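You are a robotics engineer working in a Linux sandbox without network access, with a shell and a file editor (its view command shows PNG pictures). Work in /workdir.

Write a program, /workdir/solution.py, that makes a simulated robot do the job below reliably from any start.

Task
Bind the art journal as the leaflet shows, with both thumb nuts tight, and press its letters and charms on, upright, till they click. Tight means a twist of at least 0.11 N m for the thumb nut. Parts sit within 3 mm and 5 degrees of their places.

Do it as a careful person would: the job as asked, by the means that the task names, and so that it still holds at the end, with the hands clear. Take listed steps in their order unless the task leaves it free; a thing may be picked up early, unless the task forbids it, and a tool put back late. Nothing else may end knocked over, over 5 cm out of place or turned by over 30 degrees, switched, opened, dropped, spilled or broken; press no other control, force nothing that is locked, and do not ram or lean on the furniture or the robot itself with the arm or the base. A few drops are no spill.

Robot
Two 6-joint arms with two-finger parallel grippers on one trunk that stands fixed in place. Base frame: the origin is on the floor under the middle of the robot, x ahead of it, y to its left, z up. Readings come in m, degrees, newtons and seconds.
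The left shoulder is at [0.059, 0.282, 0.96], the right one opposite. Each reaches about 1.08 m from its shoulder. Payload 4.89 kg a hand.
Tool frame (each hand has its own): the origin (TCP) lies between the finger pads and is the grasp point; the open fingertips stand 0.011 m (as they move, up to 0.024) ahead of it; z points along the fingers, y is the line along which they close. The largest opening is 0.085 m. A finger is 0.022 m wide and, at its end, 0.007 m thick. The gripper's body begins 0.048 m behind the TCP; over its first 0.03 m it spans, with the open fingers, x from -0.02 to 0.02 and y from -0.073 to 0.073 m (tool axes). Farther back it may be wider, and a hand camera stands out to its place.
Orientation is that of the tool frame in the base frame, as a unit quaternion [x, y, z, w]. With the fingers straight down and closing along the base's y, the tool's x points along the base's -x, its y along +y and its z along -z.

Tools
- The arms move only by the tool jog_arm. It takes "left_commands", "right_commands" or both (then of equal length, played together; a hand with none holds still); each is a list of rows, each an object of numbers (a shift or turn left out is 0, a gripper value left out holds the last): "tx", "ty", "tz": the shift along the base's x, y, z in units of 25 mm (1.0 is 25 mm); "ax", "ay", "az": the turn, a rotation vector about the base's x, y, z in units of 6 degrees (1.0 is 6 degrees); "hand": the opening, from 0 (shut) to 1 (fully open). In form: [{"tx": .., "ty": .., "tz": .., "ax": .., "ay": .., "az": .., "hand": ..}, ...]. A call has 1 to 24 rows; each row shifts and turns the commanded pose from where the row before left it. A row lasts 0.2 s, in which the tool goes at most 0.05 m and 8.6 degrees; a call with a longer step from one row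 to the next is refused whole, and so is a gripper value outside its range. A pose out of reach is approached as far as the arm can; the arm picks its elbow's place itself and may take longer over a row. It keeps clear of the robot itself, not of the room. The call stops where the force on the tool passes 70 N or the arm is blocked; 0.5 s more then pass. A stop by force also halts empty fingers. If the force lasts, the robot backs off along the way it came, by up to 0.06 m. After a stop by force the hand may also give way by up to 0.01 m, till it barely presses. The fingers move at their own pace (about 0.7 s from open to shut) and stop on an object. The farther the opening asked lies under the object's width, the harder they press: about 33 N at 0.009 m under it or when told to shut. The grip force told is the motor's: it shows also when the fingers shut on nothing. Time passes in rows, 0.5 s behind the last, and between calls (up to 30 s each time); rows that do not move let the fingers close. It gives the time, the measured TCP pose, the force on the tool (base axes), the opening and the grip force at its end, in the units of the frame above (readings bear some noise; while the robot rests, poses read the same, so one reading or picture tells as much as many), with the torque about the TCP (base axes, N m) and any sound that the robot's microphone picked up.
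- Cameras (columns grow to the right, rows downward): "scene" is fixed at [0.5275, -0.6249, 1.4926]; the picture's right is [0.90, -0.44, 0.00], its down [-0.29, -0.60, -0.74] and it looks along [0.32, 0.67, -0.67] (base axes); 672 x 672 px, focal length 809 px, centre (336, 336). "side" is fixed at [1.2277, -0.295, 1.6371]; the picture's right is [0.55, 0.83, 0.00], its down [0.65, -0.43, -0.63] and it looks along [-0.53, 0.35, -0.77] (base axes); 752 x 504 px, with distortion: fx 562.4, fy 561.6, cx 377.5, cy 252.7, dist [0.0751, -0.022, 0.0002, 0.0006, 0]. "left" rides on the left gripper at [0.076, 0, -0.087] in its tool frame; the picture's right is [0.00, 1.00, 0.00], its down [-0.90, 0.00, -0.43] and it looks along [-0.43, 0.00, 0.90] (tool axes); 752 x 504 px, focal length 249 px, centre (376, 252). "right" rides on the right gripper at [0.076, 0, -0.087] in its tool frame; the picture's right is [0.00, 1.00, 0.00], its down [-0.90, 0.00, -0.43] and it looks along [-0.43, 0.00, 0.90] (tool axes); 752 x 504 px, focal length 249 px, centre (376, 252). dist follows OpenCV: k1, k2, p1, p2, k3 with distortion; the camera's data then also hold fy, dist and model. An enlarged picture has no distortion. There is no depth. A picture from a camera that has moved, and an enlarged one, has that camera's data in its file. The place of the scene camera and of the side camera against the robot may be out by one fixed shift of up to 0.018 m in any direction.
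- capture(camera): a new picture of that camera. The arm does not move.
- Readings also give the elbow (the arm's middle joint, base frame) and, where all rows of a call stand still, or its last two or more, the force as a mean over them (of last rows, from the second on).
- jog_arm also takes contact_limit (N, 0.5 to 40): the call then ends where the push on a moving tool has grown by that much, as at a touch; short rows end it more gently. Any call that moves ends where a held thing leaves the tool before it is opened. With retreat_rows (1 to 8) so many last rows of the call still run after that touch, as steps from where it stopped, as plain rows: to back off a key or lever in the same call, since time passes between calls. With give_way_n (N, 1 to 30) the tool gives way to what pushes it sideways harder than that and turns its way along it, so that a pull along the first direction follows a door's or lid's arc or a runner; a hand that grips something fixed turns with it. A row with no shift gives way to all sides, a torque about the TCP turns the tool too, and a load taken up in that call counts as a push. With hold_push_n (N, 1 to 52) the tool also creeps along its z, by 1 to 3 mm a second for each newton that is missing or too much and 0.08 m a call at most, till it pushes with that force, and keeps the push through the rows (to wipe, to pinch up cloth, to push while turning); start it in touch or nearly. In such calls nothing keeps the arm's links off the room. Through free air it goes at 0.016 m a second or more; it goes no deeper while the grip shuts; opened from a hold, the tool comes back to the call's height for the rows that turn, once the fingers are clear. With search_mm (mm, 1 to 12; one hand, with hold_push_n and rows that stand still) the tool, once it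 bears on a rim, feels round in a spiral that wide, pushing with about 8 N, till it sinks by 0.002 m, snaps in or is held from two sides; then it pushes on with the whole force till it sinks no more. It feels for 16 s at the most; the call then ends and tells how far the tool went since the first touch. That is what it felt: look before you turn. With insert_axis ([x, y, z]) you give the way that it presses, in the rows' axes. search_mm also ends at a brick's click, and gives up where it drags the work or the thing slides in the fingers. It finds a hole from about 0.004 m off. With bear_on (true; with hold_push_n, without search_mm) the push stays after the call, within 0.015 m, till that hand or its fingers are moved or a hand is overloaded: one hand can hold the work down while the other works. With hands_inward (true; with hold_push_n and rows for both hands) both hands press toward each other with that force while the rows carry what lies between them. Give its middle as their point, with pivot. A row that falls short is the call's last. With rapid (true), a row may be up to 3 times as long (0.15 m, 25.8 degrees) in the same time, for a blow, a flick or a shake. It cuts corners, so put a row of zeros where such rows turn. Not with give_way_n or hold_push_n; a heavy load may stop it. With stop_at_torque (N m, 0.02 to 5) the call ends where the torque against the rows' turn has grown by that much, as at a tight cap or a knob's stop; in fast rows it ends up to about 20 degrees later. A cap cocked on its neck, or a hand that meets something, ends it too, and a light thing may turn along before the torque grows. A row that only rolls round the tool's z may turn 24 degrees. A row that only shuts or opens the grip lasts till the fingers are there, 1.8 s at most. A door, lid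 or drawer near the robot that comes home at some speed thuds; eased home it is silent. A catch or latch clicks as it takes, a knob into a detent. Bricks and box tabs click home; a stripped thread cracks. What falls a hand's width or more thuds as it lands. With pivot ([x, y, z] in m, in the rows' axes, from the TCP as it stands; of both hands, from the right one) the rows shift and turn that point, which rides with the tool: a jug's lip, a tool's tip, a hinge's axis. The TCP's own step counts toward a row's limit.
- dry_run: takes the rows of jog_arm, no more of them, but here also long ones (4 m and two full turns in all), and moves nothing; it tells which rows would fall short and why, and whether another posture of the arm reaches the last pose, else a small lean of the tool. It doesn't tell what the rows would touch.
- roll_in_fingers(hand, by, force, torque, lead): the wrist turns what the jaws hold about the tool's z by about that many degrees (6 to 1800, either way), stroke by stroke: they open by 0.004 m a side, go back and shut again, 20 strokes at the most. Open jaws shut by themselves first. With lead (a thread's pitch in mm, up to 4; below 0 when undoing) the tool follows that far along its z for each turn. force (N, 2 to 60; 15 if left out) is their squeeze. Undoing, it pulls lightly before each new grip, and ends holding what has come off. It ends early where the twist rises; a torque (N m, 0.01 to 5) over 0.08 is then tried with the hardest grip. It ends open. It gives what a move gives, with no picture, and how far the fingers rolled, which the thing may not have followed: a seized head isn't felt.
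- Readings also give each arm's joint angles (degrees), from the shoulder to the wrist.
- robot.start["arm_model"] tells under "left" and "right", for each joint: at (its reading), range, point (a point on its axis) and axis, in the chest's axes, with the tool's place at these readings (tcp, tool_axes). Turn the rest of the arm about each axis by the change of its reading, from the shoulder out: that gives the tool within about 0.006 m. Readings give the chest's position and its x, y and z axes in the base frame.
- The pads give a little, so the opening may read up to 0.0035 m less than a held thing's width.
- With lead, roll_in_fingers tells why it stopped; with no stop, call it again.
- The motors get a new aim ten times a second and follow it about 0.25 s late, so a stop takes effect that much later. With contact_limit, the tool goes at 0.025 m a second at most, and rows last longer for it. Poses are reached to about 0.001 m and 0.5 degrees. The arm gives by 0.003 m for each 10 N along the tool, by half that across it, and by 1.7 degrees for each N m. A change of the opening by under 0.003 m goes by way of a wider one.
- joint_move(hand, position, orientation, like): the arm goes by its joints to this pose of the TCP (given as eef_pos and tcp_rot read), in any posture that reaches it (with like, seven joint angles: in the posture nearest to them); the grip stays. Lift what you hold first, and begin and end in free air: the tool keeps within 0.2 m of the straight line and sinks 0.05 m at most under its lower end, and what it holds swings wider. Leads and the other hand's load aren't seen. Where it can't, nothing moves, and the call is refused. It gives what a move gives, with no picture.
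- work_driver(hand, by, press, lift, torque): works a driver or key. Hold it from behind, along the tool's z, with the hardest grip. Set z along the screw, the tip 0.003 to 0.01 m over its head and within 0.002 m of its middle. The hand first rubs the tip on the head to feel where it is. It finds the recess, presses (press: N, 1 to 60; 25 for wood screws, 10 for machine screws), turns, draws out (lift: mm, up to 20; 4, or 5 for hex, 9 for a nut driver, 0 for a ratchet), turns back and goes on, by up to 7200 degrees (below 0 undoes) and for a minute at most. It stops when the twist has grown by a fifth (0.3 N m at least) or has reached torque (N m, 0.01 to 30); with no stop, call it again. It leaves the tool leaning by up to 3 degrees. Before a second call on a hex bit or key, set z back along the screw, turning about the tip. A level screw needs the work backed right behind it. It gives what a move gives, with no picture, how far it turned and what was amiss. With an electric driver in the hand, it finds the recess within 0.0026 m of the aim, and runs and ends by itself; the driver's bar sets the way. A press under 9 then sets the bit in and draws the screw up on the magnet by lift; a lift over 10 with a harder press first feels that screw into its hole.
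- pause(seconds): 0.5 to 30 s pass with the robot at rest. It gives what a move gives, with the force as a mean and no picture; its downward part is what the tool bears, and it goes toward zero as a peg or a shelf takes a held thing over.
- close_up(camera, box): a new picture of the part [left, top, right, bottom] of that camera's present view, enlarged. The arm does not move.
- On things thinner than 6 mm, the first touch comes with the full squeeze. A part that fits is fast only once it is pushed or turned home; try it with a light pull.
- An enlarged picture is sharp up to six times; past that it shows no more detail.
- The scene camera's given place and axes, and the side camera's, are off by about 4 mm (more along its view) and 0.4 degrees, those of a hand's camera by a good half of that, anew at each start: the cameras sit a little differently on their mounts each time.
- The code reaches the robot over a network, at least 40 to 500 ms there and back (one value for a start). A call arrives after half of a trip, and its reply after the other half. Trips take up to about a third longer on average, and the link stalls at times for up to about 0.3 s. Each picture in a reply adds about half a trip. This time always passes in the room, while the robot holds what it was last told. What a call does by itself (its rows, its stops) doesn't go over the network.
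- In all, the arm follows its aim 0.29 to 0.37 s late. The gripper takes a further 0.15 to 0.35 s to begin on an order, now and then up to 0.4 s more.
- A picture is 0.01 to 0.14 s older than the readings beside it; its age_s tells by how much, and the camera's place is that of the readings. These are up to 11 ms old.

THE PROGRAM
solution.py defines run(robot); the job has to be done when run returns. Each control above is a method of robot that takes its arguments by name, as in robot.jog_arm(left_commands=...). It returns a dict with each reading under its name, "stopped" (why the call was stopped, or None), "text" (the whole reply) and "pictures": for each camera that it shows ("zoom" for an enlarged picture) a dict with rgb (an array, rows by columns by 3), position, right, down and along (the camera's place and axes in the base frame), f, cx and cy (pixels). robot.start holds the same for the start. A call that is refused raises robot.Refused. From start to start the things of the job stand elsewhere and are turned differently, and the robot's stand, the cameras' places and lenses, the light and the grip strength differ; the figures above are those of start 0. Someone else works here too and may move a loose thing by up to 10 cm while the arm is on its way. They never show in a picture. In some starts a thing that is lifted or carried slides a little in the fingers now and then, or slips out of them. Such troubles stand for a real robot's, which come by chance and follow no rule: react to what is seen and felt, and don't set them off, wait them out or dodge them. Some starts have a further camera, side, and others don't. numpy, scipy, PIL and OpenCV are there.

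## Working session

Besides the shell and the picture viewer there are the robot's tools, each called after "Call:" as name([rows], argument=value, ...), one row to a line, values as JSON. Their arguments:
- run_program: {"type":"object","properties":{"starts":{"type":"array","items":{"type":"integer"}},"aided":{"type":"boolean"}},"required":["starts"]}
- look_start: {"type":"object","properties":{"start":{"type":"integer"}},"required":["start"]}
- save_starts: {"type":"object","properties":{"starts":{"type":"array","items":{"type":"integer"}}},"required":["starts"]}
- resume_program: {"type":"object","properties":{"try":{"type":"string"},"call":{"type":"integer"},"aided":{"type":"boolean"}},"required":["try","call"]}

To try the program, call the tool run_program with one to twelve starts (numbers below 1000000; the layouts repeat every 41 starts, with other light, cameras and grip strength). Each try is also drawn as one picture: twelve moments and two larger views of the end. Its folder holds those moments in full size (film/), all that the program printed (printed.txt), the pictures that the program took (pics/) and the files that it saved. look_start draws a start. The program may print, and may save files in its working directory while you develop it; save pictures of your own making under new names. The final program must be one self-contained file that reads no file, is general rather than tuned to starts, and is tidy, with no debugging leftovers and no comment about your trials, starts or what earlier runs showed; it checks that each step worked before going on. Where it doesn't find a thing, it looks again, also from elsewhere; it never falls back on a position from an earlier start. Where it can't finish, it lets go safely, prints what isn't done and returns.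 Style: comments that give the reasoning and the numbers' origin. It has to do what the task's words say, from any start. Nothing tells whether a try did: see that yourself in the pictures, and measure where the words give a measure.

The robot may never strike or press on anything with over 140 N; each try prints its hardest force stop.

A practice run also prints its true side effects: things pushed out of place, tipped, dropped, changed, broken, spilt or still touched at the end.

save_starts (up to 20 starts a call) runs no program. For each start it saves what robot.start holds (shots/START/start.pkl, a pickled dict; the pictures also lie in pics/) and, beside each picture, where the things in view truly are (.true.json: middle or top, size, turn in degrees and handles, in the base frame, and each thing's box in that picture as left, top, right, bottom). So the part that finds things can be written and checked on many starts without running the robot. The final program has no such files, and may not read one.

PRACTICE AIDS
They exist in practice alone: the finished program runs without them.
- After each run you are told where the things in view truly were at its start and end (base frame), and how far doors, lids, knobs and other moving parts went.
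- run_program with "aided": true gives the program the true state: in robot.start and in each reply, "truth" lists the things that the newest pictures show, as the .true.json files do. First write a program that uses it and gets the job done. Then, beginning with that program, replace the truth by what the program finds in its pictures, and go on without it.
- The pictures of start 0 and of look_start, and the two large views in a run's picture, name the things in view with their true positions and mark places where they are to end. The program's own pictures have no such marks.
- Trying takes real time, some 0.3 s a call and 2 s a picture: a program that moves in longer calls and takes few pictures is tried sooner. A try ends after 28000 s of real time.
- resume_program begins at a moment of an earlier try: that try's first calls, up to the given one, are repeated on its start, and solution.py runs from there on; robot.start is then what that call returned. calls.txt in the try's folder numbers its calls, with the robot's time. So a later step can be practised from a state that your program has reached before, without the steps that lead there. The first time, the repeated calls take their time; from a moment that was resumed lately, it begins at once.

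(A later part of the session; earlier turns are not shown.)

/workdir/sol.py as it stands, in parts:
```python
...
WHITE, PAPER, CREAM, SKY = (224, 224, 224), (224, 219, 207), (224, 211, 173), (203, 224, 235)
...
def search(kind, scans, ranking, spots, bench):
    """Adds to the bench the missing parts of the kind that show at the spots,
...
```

Call:
run_program(starts=[149,150,151,153,154,155,156,157], aided=true)

```text
start 149: the program ran to its end; ended at 1332 s after 454 calls; force stops 0; side effects: aj page blue on the floor; picture: runs/023_start149/film.png
truly, at the start (base frame, m): pink journal page middle [0.858, -0.237, 0.843], turned 90.0 degrees; spacer strip middle [0.763, 0.379, 0.798], turned -178.0 degrees; yellow journal page middle [0.858, -0.327, 0.843], turned 90.0 degrees; spacer strip middle [0.816, 0.335, 0.799], turned 0.0 degrees; green journal page middle [0.858, -0.147, 0.843], turned 90.0 degrees; spacer strip middle [0.858, 0.335, 0.799], turned 0.0 degrees; blue journal page middle [0.858, -0.372, 0.843], turned 90.0 degrees; spacer strip middle [0.9, 0.335, 0.799], turned 0.0 degrees; purple journal page middle [0.858, -0.282, 0.843], turned 90.0 degrees; spacer strip middle [0.942, 0.335, 0.799], turned 0.0 degrees; front cover middle [0.858, -0.193, 0.843], turned 90.0 degrees; spine bar middle [0.858, 0.116, 0.8], turned -90.0 degrees; thumb nut middle [0.742, 0.172, 0.786], turned -112.0 degrees; thumb nut middle [0.856, 0.152, 0.795], turned -164.0 degrees; letter tile middle [0.744, 0.228, 0.79], turned 23.0 degrees; letter tile middle [0.877, 0.236, 0.794], turned -83.0 degrees
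truly, at the end (base frame, m): pink journal page middle [0.856, 0.01, 0.826], turned -91.0 degrees; spacer strip middle [0.763, 0.379, 0.798], turned -178.0 degrees; yellow journal page middle [0.857, 0.01, 0.833], turned -91.0 degrees; spacer strip middle [0.816, 0.335, 0.799], turned 0.0 degrees; green journal page middle [0.834, -0.103, 0.804], turned 90.0 degrees; spacer strip middle [0.858, 0.335, 0.799], turned 0.0 degrees; blue journal page middle [0.482, -0.319, 0.003], turned 119.0 degrees; spacer strip middle [0.9, 0.335, 0.799], turned 0.0 degrees; purple journal page middle [0.856, 0.01, 0.839], turned -91.0 degrees; spacer strip middle [0.942, 0.335, 0.799], turned 0.0 degrees; front cover middle [0.867, -0.122, 0.815], turned -102.0 degrees; spine bar middle [0.858, 0.116, 0.8], turned -90.0 degrees; thumb nut middle [0.742, 0.172, 0.786], turned -112.0 degrees; thumb nut middle [0.856, 0.152, 0.795], turned -164.0 degrees; letter tile middle [0.744, 0.228, 0.79], turned 22.0 degrees; letter tile middle [0.877, 0.236, 0.794], turned -83.0 degrees
ain: the yellow page slipped out of the fingers.
Trying again: the green page slipped out of the fingers.
Trying again: a move was refused (row 3 steps farther than a row can; nothing moved).
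Trying again: a move was refused (row 2 steps farther than a row can; nothing moved).
Trying again: a move was refused (row 2 steps farther than a row can; nothing moved).
Trying again: a move was refused (row 2 steps farther than a row can; nothing moved).
Trying again: a move was refused (row 2 steps farther than a row can; nothing moved).
Trying again: a move was refused (row 2 steps farther than a row can; nothing moved).
Trying again: a move was refused (row 2 steps farther than a row can; nothing moved).
FAIL green page a move was refused (row 2 steps farther than a row can; nothing moved)
The right hand stays where it is: a move was refused (row 2 steps farther than a row can; nothing moved).
Trying again: the blue page slipped out of the fingers.
Trying again: the right arm finds no clear way.
Trying again: a move was refused (row 10 steps farther than a row can; nothing moved).
Trying again: a move was refused (row 8 steps farther than a row can; nothing moved).
Trying again: a move was refused (row 8 steps farther than a row can; nothing moved).
Trying again: a move was refused (row 8 steps farther than a row can; nothing moved).
Trying again: a move was refused (row 8 steps farther than a row can; nothing moved).
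Trying again: a move was refused (row 8 steps farther than a row can; nothing moved).
FAIL blue page a move was refused (row 8 steps farther than a row can; nothing moved)
The right hand stays where it is: a move was refused (row 8 steps farther than a row can; nothing moved).
Trying again: the fingers do not get round the purple page.
Trying again: the fingers do not get round the purple page.
Trying again: the fingers do not get round the purple page.
Trying again: the purple page slipped out of the fingers.
Trying again: the front cover slipped out of the fingers.
Trying again: the front cover did not come up with the jaws.
Trying again: the front cover did not come up with the jaws.
Trying again: the front cover did not come up with the jaws.
Trying again: the front cover did not come up with the jaws.
Trying again: the front cover did not come up with the jaws.
Trying again: the front cover did not come up with the jaws.
Trying again: the front cover did not come up with the jaws.
FAIL front cover the front cover did not come up with the jaws

start 150: the program ran to its end; ended at 915 s after 407 calls; force stops 0; side effects: aj page blue on the floor; picture: runs/023_start150/film.png
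truly, at the start (base frame, m): pink journal page middle [0.808, -0.237, 0.843], turned 90.0 degrees; spacer strip middle [0.724, 0.335, 0.799], turned 0.0 degrees; yellow journal page middle [0.808, -0.327, 0.843], turned 90.0 degrees; spacer strip middle [0.78, 0.433, 0.794], turned -12.0 degrees; green journal page middle [0.808, -0.147, 0.843], turned 90.0 degrees; spacer strip middle [0.808, 0.335, 0.799], turned 0.0 degrees; blue journal page middle [0.808, -0.372, 0.843], turned 90.0 degrees; spacer strip middle [0.924, 0.279, 0.795], turned 143.0 degrees; purple journal page middle [0.808, -0.282, 0.843], turned 90.0 degrees; spacer strip middle [0.844, 0.271, 0.799], turned 3.0 degrees; front cover middle [0.808, -0.193, 0.843], turned 90.0 degrees; spine bar middle [0.783, 0.088, 0.792], turned 89.0 degrees; thumb nut middle [0.807, 0.186, 0.795], turned 71.0 degrees; thumb nut middle [0.695, 0.127, 0.79], turned 29.0 degrees; letter tile middle [0.767, 0.131, 0.794], turned -119.0 degrees; letter tile middle [0.739, 0.181, 0.794], turned -3.0 degrees
truly, at the end (base frame, m): pink journal page middle [0.771, -0.233, 0.824], turned 90.0 degrees; spacer strip middle [0.724, 0.335, 0.799], turned 0.0 degrees; yellow journal page middle [0.808, -0.327, 0.843], turned 90.0 degrees; spacer strip middle [0.78, 0.433, 0.794], turned -12.0 degrees; green journal page middle [0.806, 0.01, 0.826], turned -91.0 degrees; spacer strip middle [0.808, 0.335, 0.799], turned 0.0 degrees; blue journal page middle [-0.335, -0.262, 0.003], turned 27.0 degrees; spacer strip middle [0.925, 0.279, 0.795], turned 143.0 degrees; purple journal page middle [0.807, 0.01, 0.833], turned -91.0 degrees; spacer strip middle [0.845, 0.271, 0.799], turned 3.0 degrees; front cover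 middle [0.807, 0.01, 0.84], turned -91.0 degrees; spine bar middle [0.788, -0.119, 0.792], turned 90.0 degrees; thumb nut middle [0.807, 0.186, 0.795], turned 71.0 degrees; thumb nut middle [0.695, 0.127, 0.79], turned 29.0 degrees; letter tile middle [0.767, 0.131, 0.794], turned -119.0 degrees; letter tile middle [0.739, 0.181, 0.794], turned -3.0 degrees
Trying again: the pink page slipped out of the fingers.
Trying again: a move was refused (row 1 steps farther than a row can; nothing moved).
Trying again: a move was refused (row 2 steps farther than a row can; nothing moved).
Trying again: a move was refused (row 2 steps farther than a row can; nothing moved).
Trying again: a move was refused (row 2 steps farther than a row can; nothing moved).
Trying again: a move was refused (row 2 steps farther than a row can; nothing moved).
Trying again: a move was refused (row 2 steps farther than a row can; nothing moved).
Trying again: a move was refused (row 2 steps farther than a row can; nothing moved).
FAIL pink page a move was refused (row 2 steps farther than a row can; nothing moved)
The right hand stays where it is: a move was refused (row 2 steps farther than a row can; nothing moved).
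Trying again: the right arm finds no clear way.
Trying again: a move was refused (row 4 steps farther than a row can; nothing moved).
Trying again: a move was refused (row 4 steps farther than a row can; nothing moved).
Trying again: a move was refused (row 4 steps farther than a row can; nothing moved).
Trying again: a move was refused (row 4 steps farther than a row can; nothing moved).
Trying again: a move was refused (row 4 steps farther than a row can; nothing moved).
Trying again: a move was refused (row 4 steps farther than a row can; nothing moved).
Trying again: a move was refused (row 4 steps farther than a row can; nothing moved).
FAIL yellow page a move was refused (row 4 steps farther than a row can; nothing moved)
The right hand stays where it is: a move was refused (row 4 steps farther than a row can; nothing moved).
Trying again: the green page slipped out of the fingers.
Trying again: the blue page slipped out of the fingers.
FAIL blue page no blue page can be found
Trying again: the purple page slipped out of the fingers.
Trying again: the front cover did not come up with the jaws.
Trying again: the fingers do not get round the front cover.
Trying again: the front cover slipped out of the fingers.

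start 151: the program ran to its end; ended at 976 s after 341 calls; force stops 0; side effects: aj page yellow on the floor; aj page green is still touched; picture: runs/023_start151/film.png
truly, at the start (base frame, m): pink journal page middle [0.858, -0.137, 0.843], turned 90.0 degrees; spacer strip middle [0.774, 0.435, 0.799], turned 0.0 degrees; yellow journal page middle [0.858, -0.227, 0.843], turned 90.0 degrees; spacer strip middle [0.902, 0.398, 0.797], turned 19.0 degrees; green journal page middle [0.858, -0.047, 0.843], turned 90.0 degrees; spacer strip middle [0.858, 0.435, 0.799], turned 0.0 degrees; blue journal page middle [0.858, -0.272, 0.843], turned 90.0 degrees; spacer strip middle [0.963, 0.524, 0.791], turned 107.0 degrees; purple journal page middle [0.858, -0.182, 0.843], turned 90.0 degrees; spacer strip middle [0.979, 0.407, 0.788], turned -157.0 degrees; front cover middle [0.858, -0.093, 0.843], turned 90.0 degrees; spine bar middle [0.858, 0.216, 0.8], turned -90.0 degrees; thumb nut middle [0.825, 0.325, 0.795], turned -90.0 degrees; thumb nut middle [0.808, 0.427, 0.795], turned 72.0 degrees; letter tile middle [0.756, 0.204, 0.794], turned -112.0 degrees; letter tile middle [0.745, 0.266, 0.791], turned -74.0 degrees
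truly, at the end (base frame, m): pink journal page middle [0.85, -0.103, 0.843], turned 90.0 degrees; spacer strip middle [0.774, 0.435, 0.799], turned 0.0 degrees; yellow journal page middle [0.715, -0.321, 0.003], turned 13.0 degrees; spacer strip middle [0.902, 0.398, 0.797], turned 19.0 degrees; green journal page middle [0.808, 0.003, 0.894], turned 91.0 degrees; spacer strip middle [0.858, 0.435, 0.799], turned 0.0 degrees; blue journal page middle [0.858, -0.272, 0.843], turned 90.0 degrees; spacer strip middle [0.963, 0.524, 0.791], turned 107.0 degrees; purple journal page middle [0.858, -0.182, 0.843], turned 90.0 degrees; spacer strip middle [0.98, 0.407, 0.788], turned -157.0 degrees; front cover middle [0.857, -0.092, 0.843], turned 90.0 degrees; spine bar middle [0.858, 0.216, 0.8], turned -90.0 degrees; thumb nut middle [0.825, 0.325, 0.795], turned -90.0 degrees; thumb nut middle [0.808, 0.427, 0.795], turned 72.0 degrees; letter tile middle [0.756, 0.204, 0.794], turned -112.0 degrees; letter tile middle [0.745, 0.267, 0.791], turned -75.0 degrees
nds no clear way.
Trying again: a move was refused (row 5 steps farther than a row can; nothing moved).
Trying again: a move was refused (row 5 steps farther than a row can; nothing moved).
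Trying again: a move was refused (row 5 steps farther than a row can; nothing moved).
Trying again: a move was refused (row 5 steps farther than a row can; nothing moved).
Trying again: a move was refused (row 5 steps farther than a row can; nothing moved).
Trying again: a move was refused (row 5 steps farther than a row can; nothing moved).
Trying again: a move was refused (row 5 steps farther than a row can; nothing moved).
FAIL blue page a move was refused (row 5 steps farther than a row can; nothing moved)
The right hand stays where it is: a move was refused (row 5 steps farther than a row can; nothing moved).
Trying again: the right arm finds no clear way.
Trying again: a move was refused (row 5 steps farther than a row can; nothing moved).
Trying again: a move was refused (row 5 steps farther than a row can; nothing moved).
Trying again: a move was refused (row 5 steps farther than a row can; nothing moved).
Trying again: a move was refused (row 5 steps farther than a row can; nothing moved).
Trying again: a move was refused (row 5 steps farther than a row can; nothing moved).
Trying again: a move was refused (row 5 steps farther than a row can; nothing moved).
Trying again: a move was refused (row 5 steps farther than a row can; nothing moved).
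FAIL purple page a move was refused (row 5 steps farther than a row can; nothing moved)
The right hand stays where it is: a move was refused (row 5 steps farther than a row can; nothing moved).
Trying again: the right arm finds no clear way.
Trying again: a move was refused (row 5 steps farther than a row can; nothing moved).
Trying again: a move was refused (row 5 steps farther than a row can; nothing moved).
Trying again: a move was refused (row 5 steps farther than a row can; nothing moved).
Trying again: a move was refused (row 5 steps farther than a row can; nothing moved).
Trying again: a move was refused (row 5 steps farther than a row can; nothing moved).
Trying again: a move was refused (row 5 steps farther than a row can; nothing moved).
Trying again: a move was refused (row 5 steps farther than a row can; nothing moved).
FAIL front cover a move was refused (row 5 steps farther than a row can; nothing moved)
The right hand stays where it is: a move was refused (row 5 steps farther than a row can; nothing moved).

start 153: the program ran to its end; ended at 1481 s after 589 calls; force stops 0; side effects: aj page pink on the floor; aj page yellow on the floor; aj page green on the floor; picture: runs/023_start153/film.png
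truly, at the start (base frame, m): pink journal page middle [0.758, -0.187, 0.843], turned 90.0 degrees; spacer strip middle [0.674, 0.385, 0.799], turned 0.0 degrees; yellow journal page middle [0.758, -0.277, 0.843], turned 90.0 degrees; spacer strip middle [0.716, 0.385, 0.799], turned 0.0 degrees; green journal page middle [0.758, -0.097, 0.843], turned 90.0 degrees; spacer strip middle [0.855, 0.48, 0.787], turned 68.0 degrees; blue journal page middle [0.758, -0.322, 0.843], turned 90.0 degrees; spacer strip middle [0.8, 0.385, 0.799], turned 0.0 degrees; purple journal page middle [0.758, -0.232, 0.843], turned 90.0 degrees; spacer strip middle [0.818, 0.282, 0.791], turned 87.0 degrees; front cover middle [0.758, -0.143, 0.843], turned 90.0 degrees; spine bar middle [0.762, 0.145, 0.797], turned -77.0 degrees; thumb nut middle [0.876, 0.366, 0.786], turned -77.0 degrees; thumb nut middle [0.82, 0.225, 0.795], turned -20.0 degrees; letter tile middle [0.678, 0.275, 0.794], turned -90.0 degrees; letter tile middle [0.73, 0.22, 0.794], turned -90.0 degrees
truly, at the end (base frame, m): pink journal page middle [0.326, -0.198, 0.003], turned -169.0 degrees; spacer strip middle [0.674, 0.385, 0.799], turned 0.0 degrees; yellow journal page middle [0.267, -0.284, 0.008], turned 84.0 degrees; spacer strip middle [0.716, 0.385, 0.799], turned 0.0 degrees; green journal page middle [0.347, 0.007, 0.003], turned 153.0 degrees; spacer strip middle [0.855, 0.481, 0.787], turned 69.0 degrees; blue journal page middle [0.758, -0.322, 0.843], turned 90.0 degrees; spacer strip middle [0.8, 0.385, 0.799], turned 0.0 degrees; purple journal page middle [0.728, -0.199, 0.812], turned 90.0 degrees; spacer strip middle [0.818, 0.282, 0.791], turned 87.0 degrees; front cover middle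 [0.756, 0.06, 0.827], turned -91.0 degrees; spine bar middle [0.761, 0.145, 0.797], turned -77.0 degrees; thumb nut middle [0.876, 0.366, 0.786], turned -77.0 degrees; thumb nut middle [0.82, 0.225, 0.795], turned -20.0 degrees; letter tile middle [0.678, 0.275, 0.794], turned -90.0 degrees; letter tile middle [0.73, 0.22, 0.794], turned -90.0 degrees
Trying again: the pink page slipped out of the fingers.
FAIL pink page no pink page can be found
Trying again: the yellow page slipped out of the fingers.
FAIL yellow page no yellow page can be found
Trying again: the green page slipped out of the fingers.
Trying again: a move was refused (row 5 steps farther than a row can; nothing moved).
Trying again: a move was refused (row 4 steps farther than a row can; nothing moved).
Trying again: a move was refused (row 4 steps farther than a row can; nothing moved).
Trying again: a move was refused (row 4 steps farther than a row can; nothing moved).
Trying again: a move was refused (row 4 steps farther than a row can; nothing moved).
Trying again: a move was refused (row 4 steps farther than a row can; nothing moved).
Trying again: a move was refused (row 4 steps farther than a row can; nothing moved).
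FAIL green page a move was refused (row 4 steps farther than a row can; nothing moved)
The right hand stays where it is: a move was refused (row 4 steps farther than a row can; nothing moved).
Trying again: the right arm finds no clear way.
Trying again: a move was refused (row 4 steps farther than a row can; nothing moved).
Trying again: a move was refused (row 4 steps farther than a row can; nothing moved).
Trying again: a move was refused (row 4 steps farther than a row can; nothing moved).
Trying again: a move was refused (row 4 steps farther than a row can; nothing moved).
Trying again: a move was refused (row 4 steps farther than a row can; nothing moved).
Trying again: a move was refused (row 4 steps farther than a row can; nothing moved).
Trying again: a move was refused (row 4 steps farther than a row can; nothing moved).
FAIL blue page a move was refused (row 4 steps farther than a row can; nothing moved)
The right hand stays where it is: a move was refused (row 4 steps farther than a row can; nothing moved).
Trying again: the purple page slipped out of the fingers.
FAIL purple page the purple page cannot be got into a hand the right way up
Trying again: the front cover slipped out of the fingers.

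start 154: the program ran to its end; ended at 1288 s after 522 calls; force stops 0; side effects: aj page yellow on the floor; picture: runs/023_start154/film.png
truly, at the start (base frame, m): pink journal page middle [0.808, -0.237, 0.843], turned 90.0 degrees; spacer strip middle [0.782, 0.145, 0.791], turned 2.0 degrees; yellow journal page middle [0.808, -0.327, 0.843], turned 90.0 degrees; spacer strip middle [0.766, 0.335, 0.799], turned 0.0 degrees; green journal page middle [0.808, -0.147, 0.843], turned 90.0 degrees; spacer strip middle [0.808, 0.335, 0.799], turned 0.0 degrees; blue journal page middle [0.808, -0.372, 0.843], turned 90.0 degrees; spacer strip middle [0.85, 0.335, 0.799], turned 0.0 degrees; purple journal page middle [0.808, -0.282, 0.843], turned 90.0 degrees; spacer strip middle [0.892, 0.335, 0.799], turned 0.0 degrees; front cover middle [0.808, -0.193, 0.843], turned 90.0 degrees; spine bar middle [0.856, 0.164, 0.798], turned 15.0 degrees; thumb nut middle [0.713, 0.005, 0.795], turned -124.0 degrees; thumb nut middle [0.693, 0.103, 0.786], turned -97.0 degrees; letter tile middle [0.712, 0.054, 0.794], turned -97.0 degrees; letter tile middle [0.716, 0.146, 0.794], turned 120.0 degrees
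truly, at the end (base frame, m): pink journal page middle [0.806, 0.01, 0.826], turned -91.0 degrees; spacer strip middle [0.782, 0.145, 0.791], turned 2.0 degrees; yellow journal page middle [0.684, -0.453, 0.003], turned 42.0 degrees; spacer strip middle [0.766, 0.335, 0.799], turned 0.0 degrees; green journal page middle [0.748, -0.091, 0.809], turned 91.0 degrees; spacer strip middle [0.808, 0.335, 0.799], turned 0.0 degrees; blue journal page middle [0.808, -0.372, 0.843], turned 90.0 degrees; spacer strip middle [0.85, 0.335, 0.799], turned 0.0 degrees; purple journal page middle [0.788, -0.24, 0.836], turned 90.0 degrees; spacer strip middle [0.892, 0.335, 0.799], turned 0.0 degrees; front cover middle [0.808, -0.192, 0.843], turned 90.0 degrees; spine bar middle [0.856, 0.164, 0.798], turned 15.0 degrees; thumb nut middle [0.713, 0.005, 0.795], turned -124.0 degrees; thumb nut middle [0.693, 0.103, 0.786], turned -97.0 degrees; letter tile middle [0.712, 0.054, 0.794], turned -97.0 degrees; letter tile middle [0.716, 0.146, 0.794], turned 120.0 degrees
Trying again: the pink page slipped out of the fingers.
Trying again: the yellow page slipped out of the fingers.
FAIL yellow page no yellow page can be found
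Trying again: the green page slipped out of the fingers.
Trying again: a move was refused (row 10 steps farther than a row can; nothing moved).
Trying again: a move was refused (row 11 steps farther than a row can; nothing moved).
Trying again: a move was refused (row 11 steps farther than a row can; nothing moved).
Trying again: a move was refused (row 11 steps farther than a row can; nothing moved).
Trying again: a move was refused (row 11 steps farther than a row can; nothing moved).
Trying again: a move was refused (row 11 steps farther than a row can; nothing moved).
Trying again: a move was refused (row 11 steps farther than a row can; nothing moved).
FAIL green page a move was refused (row 11 steps farther than a row can; nothing moved)
The right hand stays where it is: a move was refused (row 11 steps farther than a row can; nothing moved).
Trying again: the right arm finds no clear way.
Trying again: a move was refused (row 11 steps farther than a row can; nothing moved).
Trying again: a move was refused (row 11 steps farther than a row can; nothing moved).
Trying again: a move was refused (row 11 steps farther than a row can; nothing moved).
Trying again: a move was refused (row 11 steps farther than a row can; nothing moved).
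Trying again: a move was refused (row 11 steps farther than a row can; nothing moved).
Trying again: a move was refused (row 11 steps farther than a row can; nothing moved).
Trying again: a move was refused (row 11 steps farther than a row can; nothing moved).
FAIL blue page a move was refused (row 11 steps farther than a row can; nothing moved)
The right hand stays where it is: a move was refused (row 11 steps farther than a row can; nothing moved).
Trying again: the purple page slipped out of the fingers.
FAIL purple page no purple page can be found
Trying again: the fingers do not get round the front cover.
FAIL front cover no front cover can be found

start 155: the program ran to its end; ended at 698 s after 306 calls; force stops 0; side effects: none; picture: runs/023_start155/film.png
truly, at the start (base frame, m): pink journal page middle [0.758, -0.187, 0.843], turned 90.0 degrees; spacer strip middle [0.716, 0.236, 0.791], turned -83.0 degrees; yellow journal page middle [0.758, -0.277, 0.843], turned 90.0 degrees; spacer strip middle [0.847, 0.284, 0.801], turned -97.0 degrees; green journal page middle [0.758, -0.097, 0.843], turned 90.0 degrees; spacer strip middle [0.758, 0.385, 0.799], turned 0.0 degrees; blue journal page middle [0.758, -0.322, 0.843], turned 90.0 degrees; spacer strip middle [0.8, 0.385, 0.799], turned 0.0 degrees; purple journal page middle [0.758, -0.232, 0.843], turned 90.0 degrees; spacer strip middle [0.842, 0.385, 0.799], turned 0.0 degrees; front cover middle [0.758, -0.143, 0.843], turned 90.0 degrees; spine bar middle [0.711, 0.167, 0.8], turned 111.0 degrees; thumb nut middle [0.716, 0.497, 0.786], turned 83.0 degrees; thumb nut middle [0.667, 0.025, 0.795], turned -106.0 degrees; letter tile middle [0.741, 0.27, 0.794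], turned -103.0 degrees; letter tile middle [0.77, 0.216, 0.794], turned 168.0 degrees
truly, at the end (base frame, m): pink journal page middle [0.757, 0.06, 0.826], turned -91.0 degrees; spacer strip middle [0.716, 0.236, 0.791], turned -83.0 degrees; yellow journal page middle [0.756, 0.06, 0.833], turned -91.0 degrees; spacer strip middle [0.847, 0.284, 0.801], turned -97.0 degrees; green journal page middle [0.757, 0.06, 0.839], turned -91.0 degrees; spacer strip middle [0.758, 0.385, 0.799], turned 0.0 degrees; blue journal page middle [0.741, -0.255, 0.812], turned 92.0 degrees; spacer strip middle [0.8, 0.385, 0.799], turned 0.0 degrees; purple journal page middle [0.758, -0.262, 0.819], turned -91.0 degrees; spacer strip middle [0.842, 0.385, 0.799], turned 0.0 degrees; front cover middle [0.757, 0.06, 0.846], turned -91.0 degrees; spine bar middle [0.711, 0.167, 0.8], turned 111.0 degrees; thumb nut middle [0.716, 0.497, 0.786], turned 83.0 degrees; thumb nut middle [0.667, 0.025, 0.795], turned -106.0 degrees; letter tile middle [0.741, 0.27, 0.794], turned -103.0 degrees; letter tile middle [0.77, 0.216, 0.794], turned 168.0 degrees
Trying again: the pink page slipped out of the fingers.
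Trying again: the yellow page slipped out of the fingers.
Trying again: the green page slipped out of the fingers.
Trying again: the blue page slipped out of the fingers.
Trying again: a move was refused (row 5 steps farther than a row can; nothing moved).
Trying again: a move was refused (row 3 steps farther than a row can; nothing moved).
Trying again: a move was refused (row 3 steps farther than a row can; nothing moved).
Trying again: a move was refused (row 3 steps farther than a row can; nothing moved).
Trying again: a move was refused (row 3 steps farther than a row can; nothing moved).
Trying again: a move was refused (row 3 steps farther than a row can; nothing moved).
Trying again: a move was refused (row 3 steps farther than a row can; nothing moved).
FAIL blue page a move was refused (row 3 steps farther than a row can; nothing moved)
The right hand stays where it is: a move was refused (row 3 steps farther than a row can; nothing moved).
Trying again: the purple page did not come up with the jaws.
Trying again: the fingers do not get round the purple page.
Trying again: the purple page slipped out of the fingers.
Trying again: the purple page did not come up with the jaws.
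Trying again: the purple page did not come up with the jaws.
Trying again: the purple page did not come up with the jaws.
Trying again: the purple page did not come up with the jaws.
Trying again: the purple page did not come up with the jaws.
FAIL purple page the purple page did not come up with the jaws
Trying again: the front cover slipped out of the fingers.

start 156: the program ran to its end; ended at 683 s after 361 calls; force stops 0; side effects: aj page pink on the floor; aj page purple on the floor; picture: runs/023_start156/film.png
truly, at the start (base frame, m): pink journal page middle [0.758, -0.087, 0.843], turned 90.0 degrees; spacer strip middle [0.797, 0.353, 0.8], turned -167.0 degrees; yellow journal page middle [0.758, -0.177, 0.843], turned 90.0 degrees; spacer strip middle [0.716, 0.485, 0.799], turned 0.0 degrees; green journal page middle [0.758, 0.003, 0.843], turned 90.0 degrees; spacer strip middle [0.758, 0.485, 0.799], turned 0.0 degrees; blue journal page middle [0.758, -0.222, 0.843], turned 90.0 degrees; spacer strip middle [0.794, 0.532, 0.798], turned -4.0 degrees; purple journal page middle [0.758, -0.132, 0.843], turned 90.0 degrees; spacer strip middle [0.842, 0.485, 0.799], turned 0.0 degrees; front cover middle [0.758, -0.043, 0.843], turned 90.0 degrees; spine bar middle [0.717, 0.066, 0.792], turned -78.0 degrees; thumb nut middle [0.812, 0.236, 0.795], turned 56.0 degrees; thumb nut middle [0.643, 0.226, 0.786], turned 60.0 degrees; letter tile middle [0.663, 0.162, 0.794], turned 157.0 degrees; letter tile middle [0.828, 0.08, 0.794], turned -89.0 degrees
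truly, at the end (base frame, m): pink journal page middle [0.511, 0.033, 0.003], turned 84.0 degrees; spacer strip middle [0.797, 0.353, 0.8], turned -168.0 degrees; yellow journal page middle [0.758, -0.177, 0.843], turned 90.0 degrees; spacer strip middle [0.716, 0.485, 0.799], turned 0.0 degrees; green journal page middle [0.758, 0.002, 0.843], turned 90.0 degrees; spacer strip middle [0.758, 0.485, 0.799], turned 0.0 degrees; blue journal page middle [0.758, -0.222, 0.843], turned 90.0 degrees; spacer strip middle [0.794, 0.532, 0.798], turned -4.0 degrees; purple journal page middle [-0.016, 0.418, 0.003], turned -117.0 degrees; spacer strip middle [0.842, 0.485, 0.799], turned 0.0 degrees; front cover middle [0.757, 0.161, 0.829], turned -91.0 degrees; spine bar middle [0.721, 0.066, 0.792], turned -80.0 degrees; thumb nut middle [0.812, 0.236, 0.795], turned 56.0 degrees; thumb nut middle [0.643, 0.226, 0.786], turned 60.0 degrees; letter tile middle [0.663, 0.162, 0.794], turned 157.0 degrees; letter tile middle [0.828, 0.08, 0.794], turned -88.0 degrees
thing moved).
Trying again: a move was refused (row 3 steps farther than a row can; nothing moved).
Trying again: a move was refused (row 3 steps farther than a row can; nothing moved).
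Trying again: a move was refused (row 3 steps farther than a row can; nothing moved).
Trying again: a move was refused (row 3 steps farther than a row can; nothing moved).
FAIL yellow page a move was refused (row 3 steps farther than a row can; nothing moved)
The right hand stays where it is: a move was refused (row 3 steps farther than a row can; nothing moved).
Trying again: the right arm finds no clear way.
Trying again: a move was refused (row 3 steps farther than a row can; nothing moved).
Trying again: a move was refused (row 3 steps farther than a row can; nothing moved).
Trying again: a move was refused (row 3 steps farther than a row can; nothing moved).
Trying again: a move was refused (row 3 steps farther than a row can; nothing moved).
Trying again: a move was refused (row 3 steps farther than a row can; nothing moved).
Trying again: a move was refused (row 3 steps farther than a row can; nothing moved).
Trying again: a move was refused (row 3 steps farther than a row can; nothing moved).
FAIL green page a move was refused (row 3 steps farther than a row can; nothing moved)
The right hand stays where it is: a move was refused (row 3 steps farther than a row can; nothing moved).
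Trying again: the right arm finds no clear way.
Trying again: a move was refused (row 3 steps farther than a row can; nothing moved).
Trying again: a move was refused (row 3 steps farther than a row can; nothing moved).
Trying again: a move was refused (row 3 steps farther than a row can; nothing moved).
Trying again: a move was refused (row 3 steps farther than a row can; nothing moved).
Trying again: a move was refused (row 3 steps farther than a row can; nothing moved).
Trying again: a move was refused (row 3 steps farther than a row can; nothing moved).
Trying again: a move was refused (row 3 steps farther than a row can; nothing moved).
FAIL blue page a move was refused (row 3 steps farther than a row can; nothing moved)
The right hand stays where it is: a move was refused (row 3 steps farther than a row can; nothing moved).
Trying again: the purple page slipped out of the fingers.
FAIL purple page no purple page can be found
Trying again: the front cover slipped out of the fingers.
Trying again: the front cover is not on the posts.
Trying again: the front cover is not on the posts.

start 157: the program ran to its end; ended at 1623 s after 603 calls; force stops 0; side effects: none; picture: runs/023_start157/film.png
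truly, at the start (base frame, m): pink journal page middle [0.858, -0.137, 0.843], turned 90.0 degrees; spacer strip middle [0.924, 0.531, 0.782], turned 87.0 degrees; yellow journal page middle [0.858, -0.227, 0.843], turned 90.0 degrees; spacer strip middle [0.775, 0.47, 0.797], turned 161.0 degrees; green journal page middle [0.858, -0.047, 0.843], turned 90.0 degrees; spacer strip middle [0.858, 0.435, 0.799], turned 0.0 degrees; blue journal page middle [0.858, -0.272, 0.843], turned 90.0 degrees; spacer strip middle [0.9, 0.435, 0.799], turned 0.0 degrees; purple journal page middle [0.858, -0.182, 0.843], turned 90.0 degrees; spacer strip middle [0.941, 0.359, 0.798], turned -3.0 degrees; front cover middle [0.858, -0.093, 0.843], turned 91.0 degrees; spine bar middle [0.884, 0.184, 0.792], turned 88.0 degrees; thumb nut middle [0.779, 0.335, 0.795], turned 78.0 degrees; thumb nut middle [0.782, 0.022, 0.795], turned 107.0 degrees; letter tile middle [0.749, 0.112, 0.792], turned -114.0 degrees; letter tile middle [0.745, 0.03, 0.79], turned 2.0 degrees
truly, at the end (base frame, m): pink journal page middle [0.868, 0.105, 0.826], turned -89.0 degrees; spacer strip middle [0.924, 0.531, 0.782], turned 87.0 degrees; yellow journal page middle [0.867, 0.105, 0.833], turned -89.0 degrees; spacer strip middle [0.781, 0.464, 0.797], turned 161.0 degrees; green journal page middle [0.867, 0.105, 0.839], turned -89.0 degrees; spacer strip middle [0.863, 0.43, 0.799], turned 1.0 degrees; blue journal page middle [0.866, 0.105, 0.845], turned -89.0 degrees; spacer strip middle [0.905, 0.43, 0.799], turned 1.0 degrees; purple journal page middle [0.777, -0.141, 0.824], turned 91.0 degrees; spacer strip middle [0.947, 0.354, 0.798], turned -2.0 degrees; front cover middle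 [0.854, -0.051, 0.813], turned -97.0 degrees; spine bar middle [0.838, 0.59, 0.783], turned 90.0 degrees; thumb nut middle [0.786, 0.33, 0.795], turned 78.0 degrees; thumb nut middle [0.788, 0.018, 0.795], turned 107.0 degrees; letter tile middle [0.752, 0.11, 0.79], turned -118.0 degrees; letter tile middle [0.742, 0.029, 0.785], turned 3.0 degrees
Trying again: the pink page slipped out of the fingers.
Trying again: the fingers do not get round the spine bar.
Trying again: the fingers do not get round the pink page.
Trying again: the yellow page slipped out of the fingers.
Trying again: the green page slipped out of the fingers.
Trying again: the blue page slipped out of the fingers.
Trying again: the purple page slipped out of the fingers.
Trying again: a move was refused (row 3 steps farther than a row can; nothing moved).
Trying again: a move was refused (row 1 steps farther than a row can; nothing moved).
Trying again: a move was refused (row 1 steps farther than a row can; nothing moved).
Trying again: a move was refused (row 1 steps farther than a row can; nothing moved).
Trying again: a move was refused (row 1 steps farther than a row can; nothing moved).
Trying again: a move was refused (row 1 steps farther than a row can; nothing moved).
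Trying again: a move was refused (row 1 steps farther than a row can; nothing moved).
FAIL purple page a move was refused (row 1 steps farther than a row can; nothing moved)
The right hand stays where it is: a move was refused (row 1 steps farther than a row can; nothing moved).
Trying again: the right arm finds no clear way.
Trying again: the fingers do not get round the front cover.
Trying again: the front cover slipped out of the fingers.
Trying again: the front cover did not come up with the jaws.
Trying again: the front cover did not come up with the jaws.
Trying again: the front cover did not come up with the jaws.
Trying again: the front cover did not come up with the jaws.
Trying again: the front cover did not come up with the jaws.
FAIL front cover the front cover did not come up with the jaws
```

```bash
cd /workdir
for s in 149 150 151 153 154 155 156 157; do echo == $s; grep "INJECT\|search_sheet.*\['\|RESULT" runs/023_start$s/log.txt | python3 -c "
import sys,re
last=None
for l in sys.stdin:
    if 'INJECT' in l:
        m=re.search(r'INJECT (\w+).*?\((.*)\) at (.*)',l); print(m.group(1),[round(float(x),2) for x in re.findall(r'-?\d+\.\d+',m.group(2))],end=' '); last=0
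    elif 'search' in l and last==0:
        m=re.search(r'\[.\w+ \w+ (\[.*?\]) y(\S+) t(\S+)',l); print('->',np.round([float(x) for x in m.group(1)[1:-1].split()]) if 0 else [round(float(x)) for x in m.group(1)[1:-1].split()],m.group(2),m.group(3),end=' '); last=1
    elif 'RESULT' in l: print(l.split('RESULT')[1].strip()[:45]); last=None
"; done
```

```text
== 149
pink [0.08, 0.0, -0.07] -> [-12, -227, 67] -0.8 116.0 ok pink page
yellow [0.11, 0.0, 0.07] -> [-24, -320, 68] 0.4 119.7 ok yellow page
green [0.11, -0.3, -0.09] -> [-23, -109, 29] 8.4 172.8 FAIL green page a move was refused (row 2 ste
blue [0.02, -0.3, 0.15] -> [-8, -351, 25] 14.2 179.9 FAIL blue page a move was refused (row 8 step
purple [0.3, -0.6, -0.01] -> [-1, -168, 57] -0.0 49.4 ok purple page
front [0.3, -0.6, -0.11] -> [8, -127, 23] -11.6 12.4 FAIL front cover the front cover did not come
== 150
pink [0.11, 0.0, 0.13] -> [-23, -226, 70] -0.3 113.4 FAIL pink page a move was refused (row 2 step
FAIL yellow page a move was refused (row 4 st
green [0.15, -0.6, 0.07] -> [-84, -104, 22] -9.1 159.9 ok green page
blue [0.15, -0.6, -0.12] FAIL blue page no blue page can be found
purple [0.02, 0.0, -0.06] -> [-12, -294, 54] 0.1 90.6 ok purple page
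front [0.11, -0.3, 0.03] -> [-17, -197, 54] -1.1 82.9 ok front cover
== 151
pink [0.15, -0.3, -0.04] -> [-38, -219, 53] -0.1 101.7 FAIL pink page there is no way to take hold o
yellow [0.3, -0.6, 0.06] FAIL yellow page no yellow page can be found
green [0.11, -0.3, -0.01] -> [-30, -106, 28] 0.2 172.4 FAIL green page a move was refused (row 5 ste
FAIL blue page a move was refused (row 5 step
FAIL purple page a move was refused (row 5 st
FAIL front cover a move was refused (row 5 st
== 153
pink [0.11, -0.6, 0.01] FAIL pink page no pink page can be found
yellow [0.15, 0.0, 0.11] FAIL yellow page no yellow page can be found
green [0.15, -0.3, 0.13] -> [-43, -101, 22] 1.5 157.2 FAIL green page a move was refused (row 4 ste
FAIL blue page a move was refused (row 4 step
purple [0.02, -0.6, -0.15] -> [-22, -263, 25] 5.5 174.7 FAIL purple page the purple page cannot be go
front [0.08, -0.6, -0.08] -> [-27, -135, 17] -4.1 163.3 ok front cover
== 154
pink [0.08, -0.3, 0.05] -> [-26, -227, 68] -0.1 114.8 ok pink page
yellow [0.3, 0.0, -0.09] FAIL yellow page no yellow page can be found
green [0.02, -0.6, -0.13] -> [-12, -106, 30] -1.3 171.4 FAIL green page a move was refused (row 11 st
FAIL blue page a move was refused (row 11 ste
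purple [0.05, -0.6, -0.08] FAIL purple page no purple page can be found
FAIL front cover no front cover can be found
== 155
pink [0.02, 0.0, 0.1] -> [-7, -249, 54] 0.0 91.6 ok pink page
yellow [0.11, -0.3, 0.04] -> [-24, -317, 67] -0.2 116.5 ok yellow page
green [0.15, 0.0, 0.07] -> [-47, -93, 27] 0.4 150.9 ok green page
blue [0.11, 0.0, 0.11] -> [-23, -341, 48] 0.7 148.2 FAIL blue page a move was refused (row 3 step
purple [0.11, -0.3, -0.05] -> [-32, -342, 28] -0.2 0.3 FAIL purple page the purple page did not come
front [0.05, -0.3, 0.08] -> [-6, -205, 54] 0.1 90.0 ok front cover
== 156
pink [0.3, 0.0, -0.15] -> [-36, -88, 25] 2.9 155.0 FAIL pink page a move was refused (row 3 step
FAIL yellow page a move was refused (row 3 st
FAIL green page a move was refused (row 3 ste
FAIL blue page a move was refused (row 3 step
purple [0.3, 0.0, -0.12] FAIL purple page no purple page can be found
front [0.08, -0.6, -0.02] -> [-16, -205, 54] 0.1 90.0 ok front cover
== 157
pink [0.02, 0.0, 0.11] -> [-8, -228, 67] -0.0 114.9 ok pink page
yellow [0.08, -0.3, -0.09] -> [-23, -320, 68] 0.1 118.1 ok yellow page
green [0.05, 0.0, 0.12] -> [-10, -159, 55] 0.2 90.6 ok green page
blue [0.08, 0.0, 0.07] -> [-11, -390, 26] -78.1 179.5 ok blue page
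purple [0.11, -0.6, 0.05] -> [-66, -251, 50] -67.9 140.5 FAIL purple page a move was refused (row 1 st
front [0.3, 0.0, -0.13] -> [-5, -159, 22] -6.5 0.2 FAIL front cover the front cover did not come
```

```bash
cd /workdir; ls src tools exp; wc -l src/*
```

```text
exp:
drops.py
drops2.py
full.py
geo.py
nut.py
old_pages.py
r1.py
stack.py
survey.py

src:
10_core.py
20_arm.py
30_calib.py
35_shapes.py
40_bench.py
45_kinds.py
48_finder.py
50_motion.py
55_survey.py
60_grasping.py
65_handling.py
70_fitting.py
80_job.py

tools:
__pycache__
ba.py
ba2.py
ba3.py
build.py
dbg.py
dry.py
ed.py
ev.py
ev2.py
fake.py
fall.py
lv.py
ml.py
mont.py
mv.py
plan.py
res.py
sh.py
show.py
spy.py
truth.py
   183 src/10_core.py
   197 src/20_arm.py
    88 src/30_calib.py
   240 src/35_shapes.py
   130 src/40_bench.py
   157 src/45_kinds.py
   380 src/48_finder.py
    88 src/50_motion.py
   200 src/55_survey.py
   221 src/60_grasping.py
   292 src/65_handling.py
   408 src/70_fitting.py
    75 src/80_job.py
  2659 total
```

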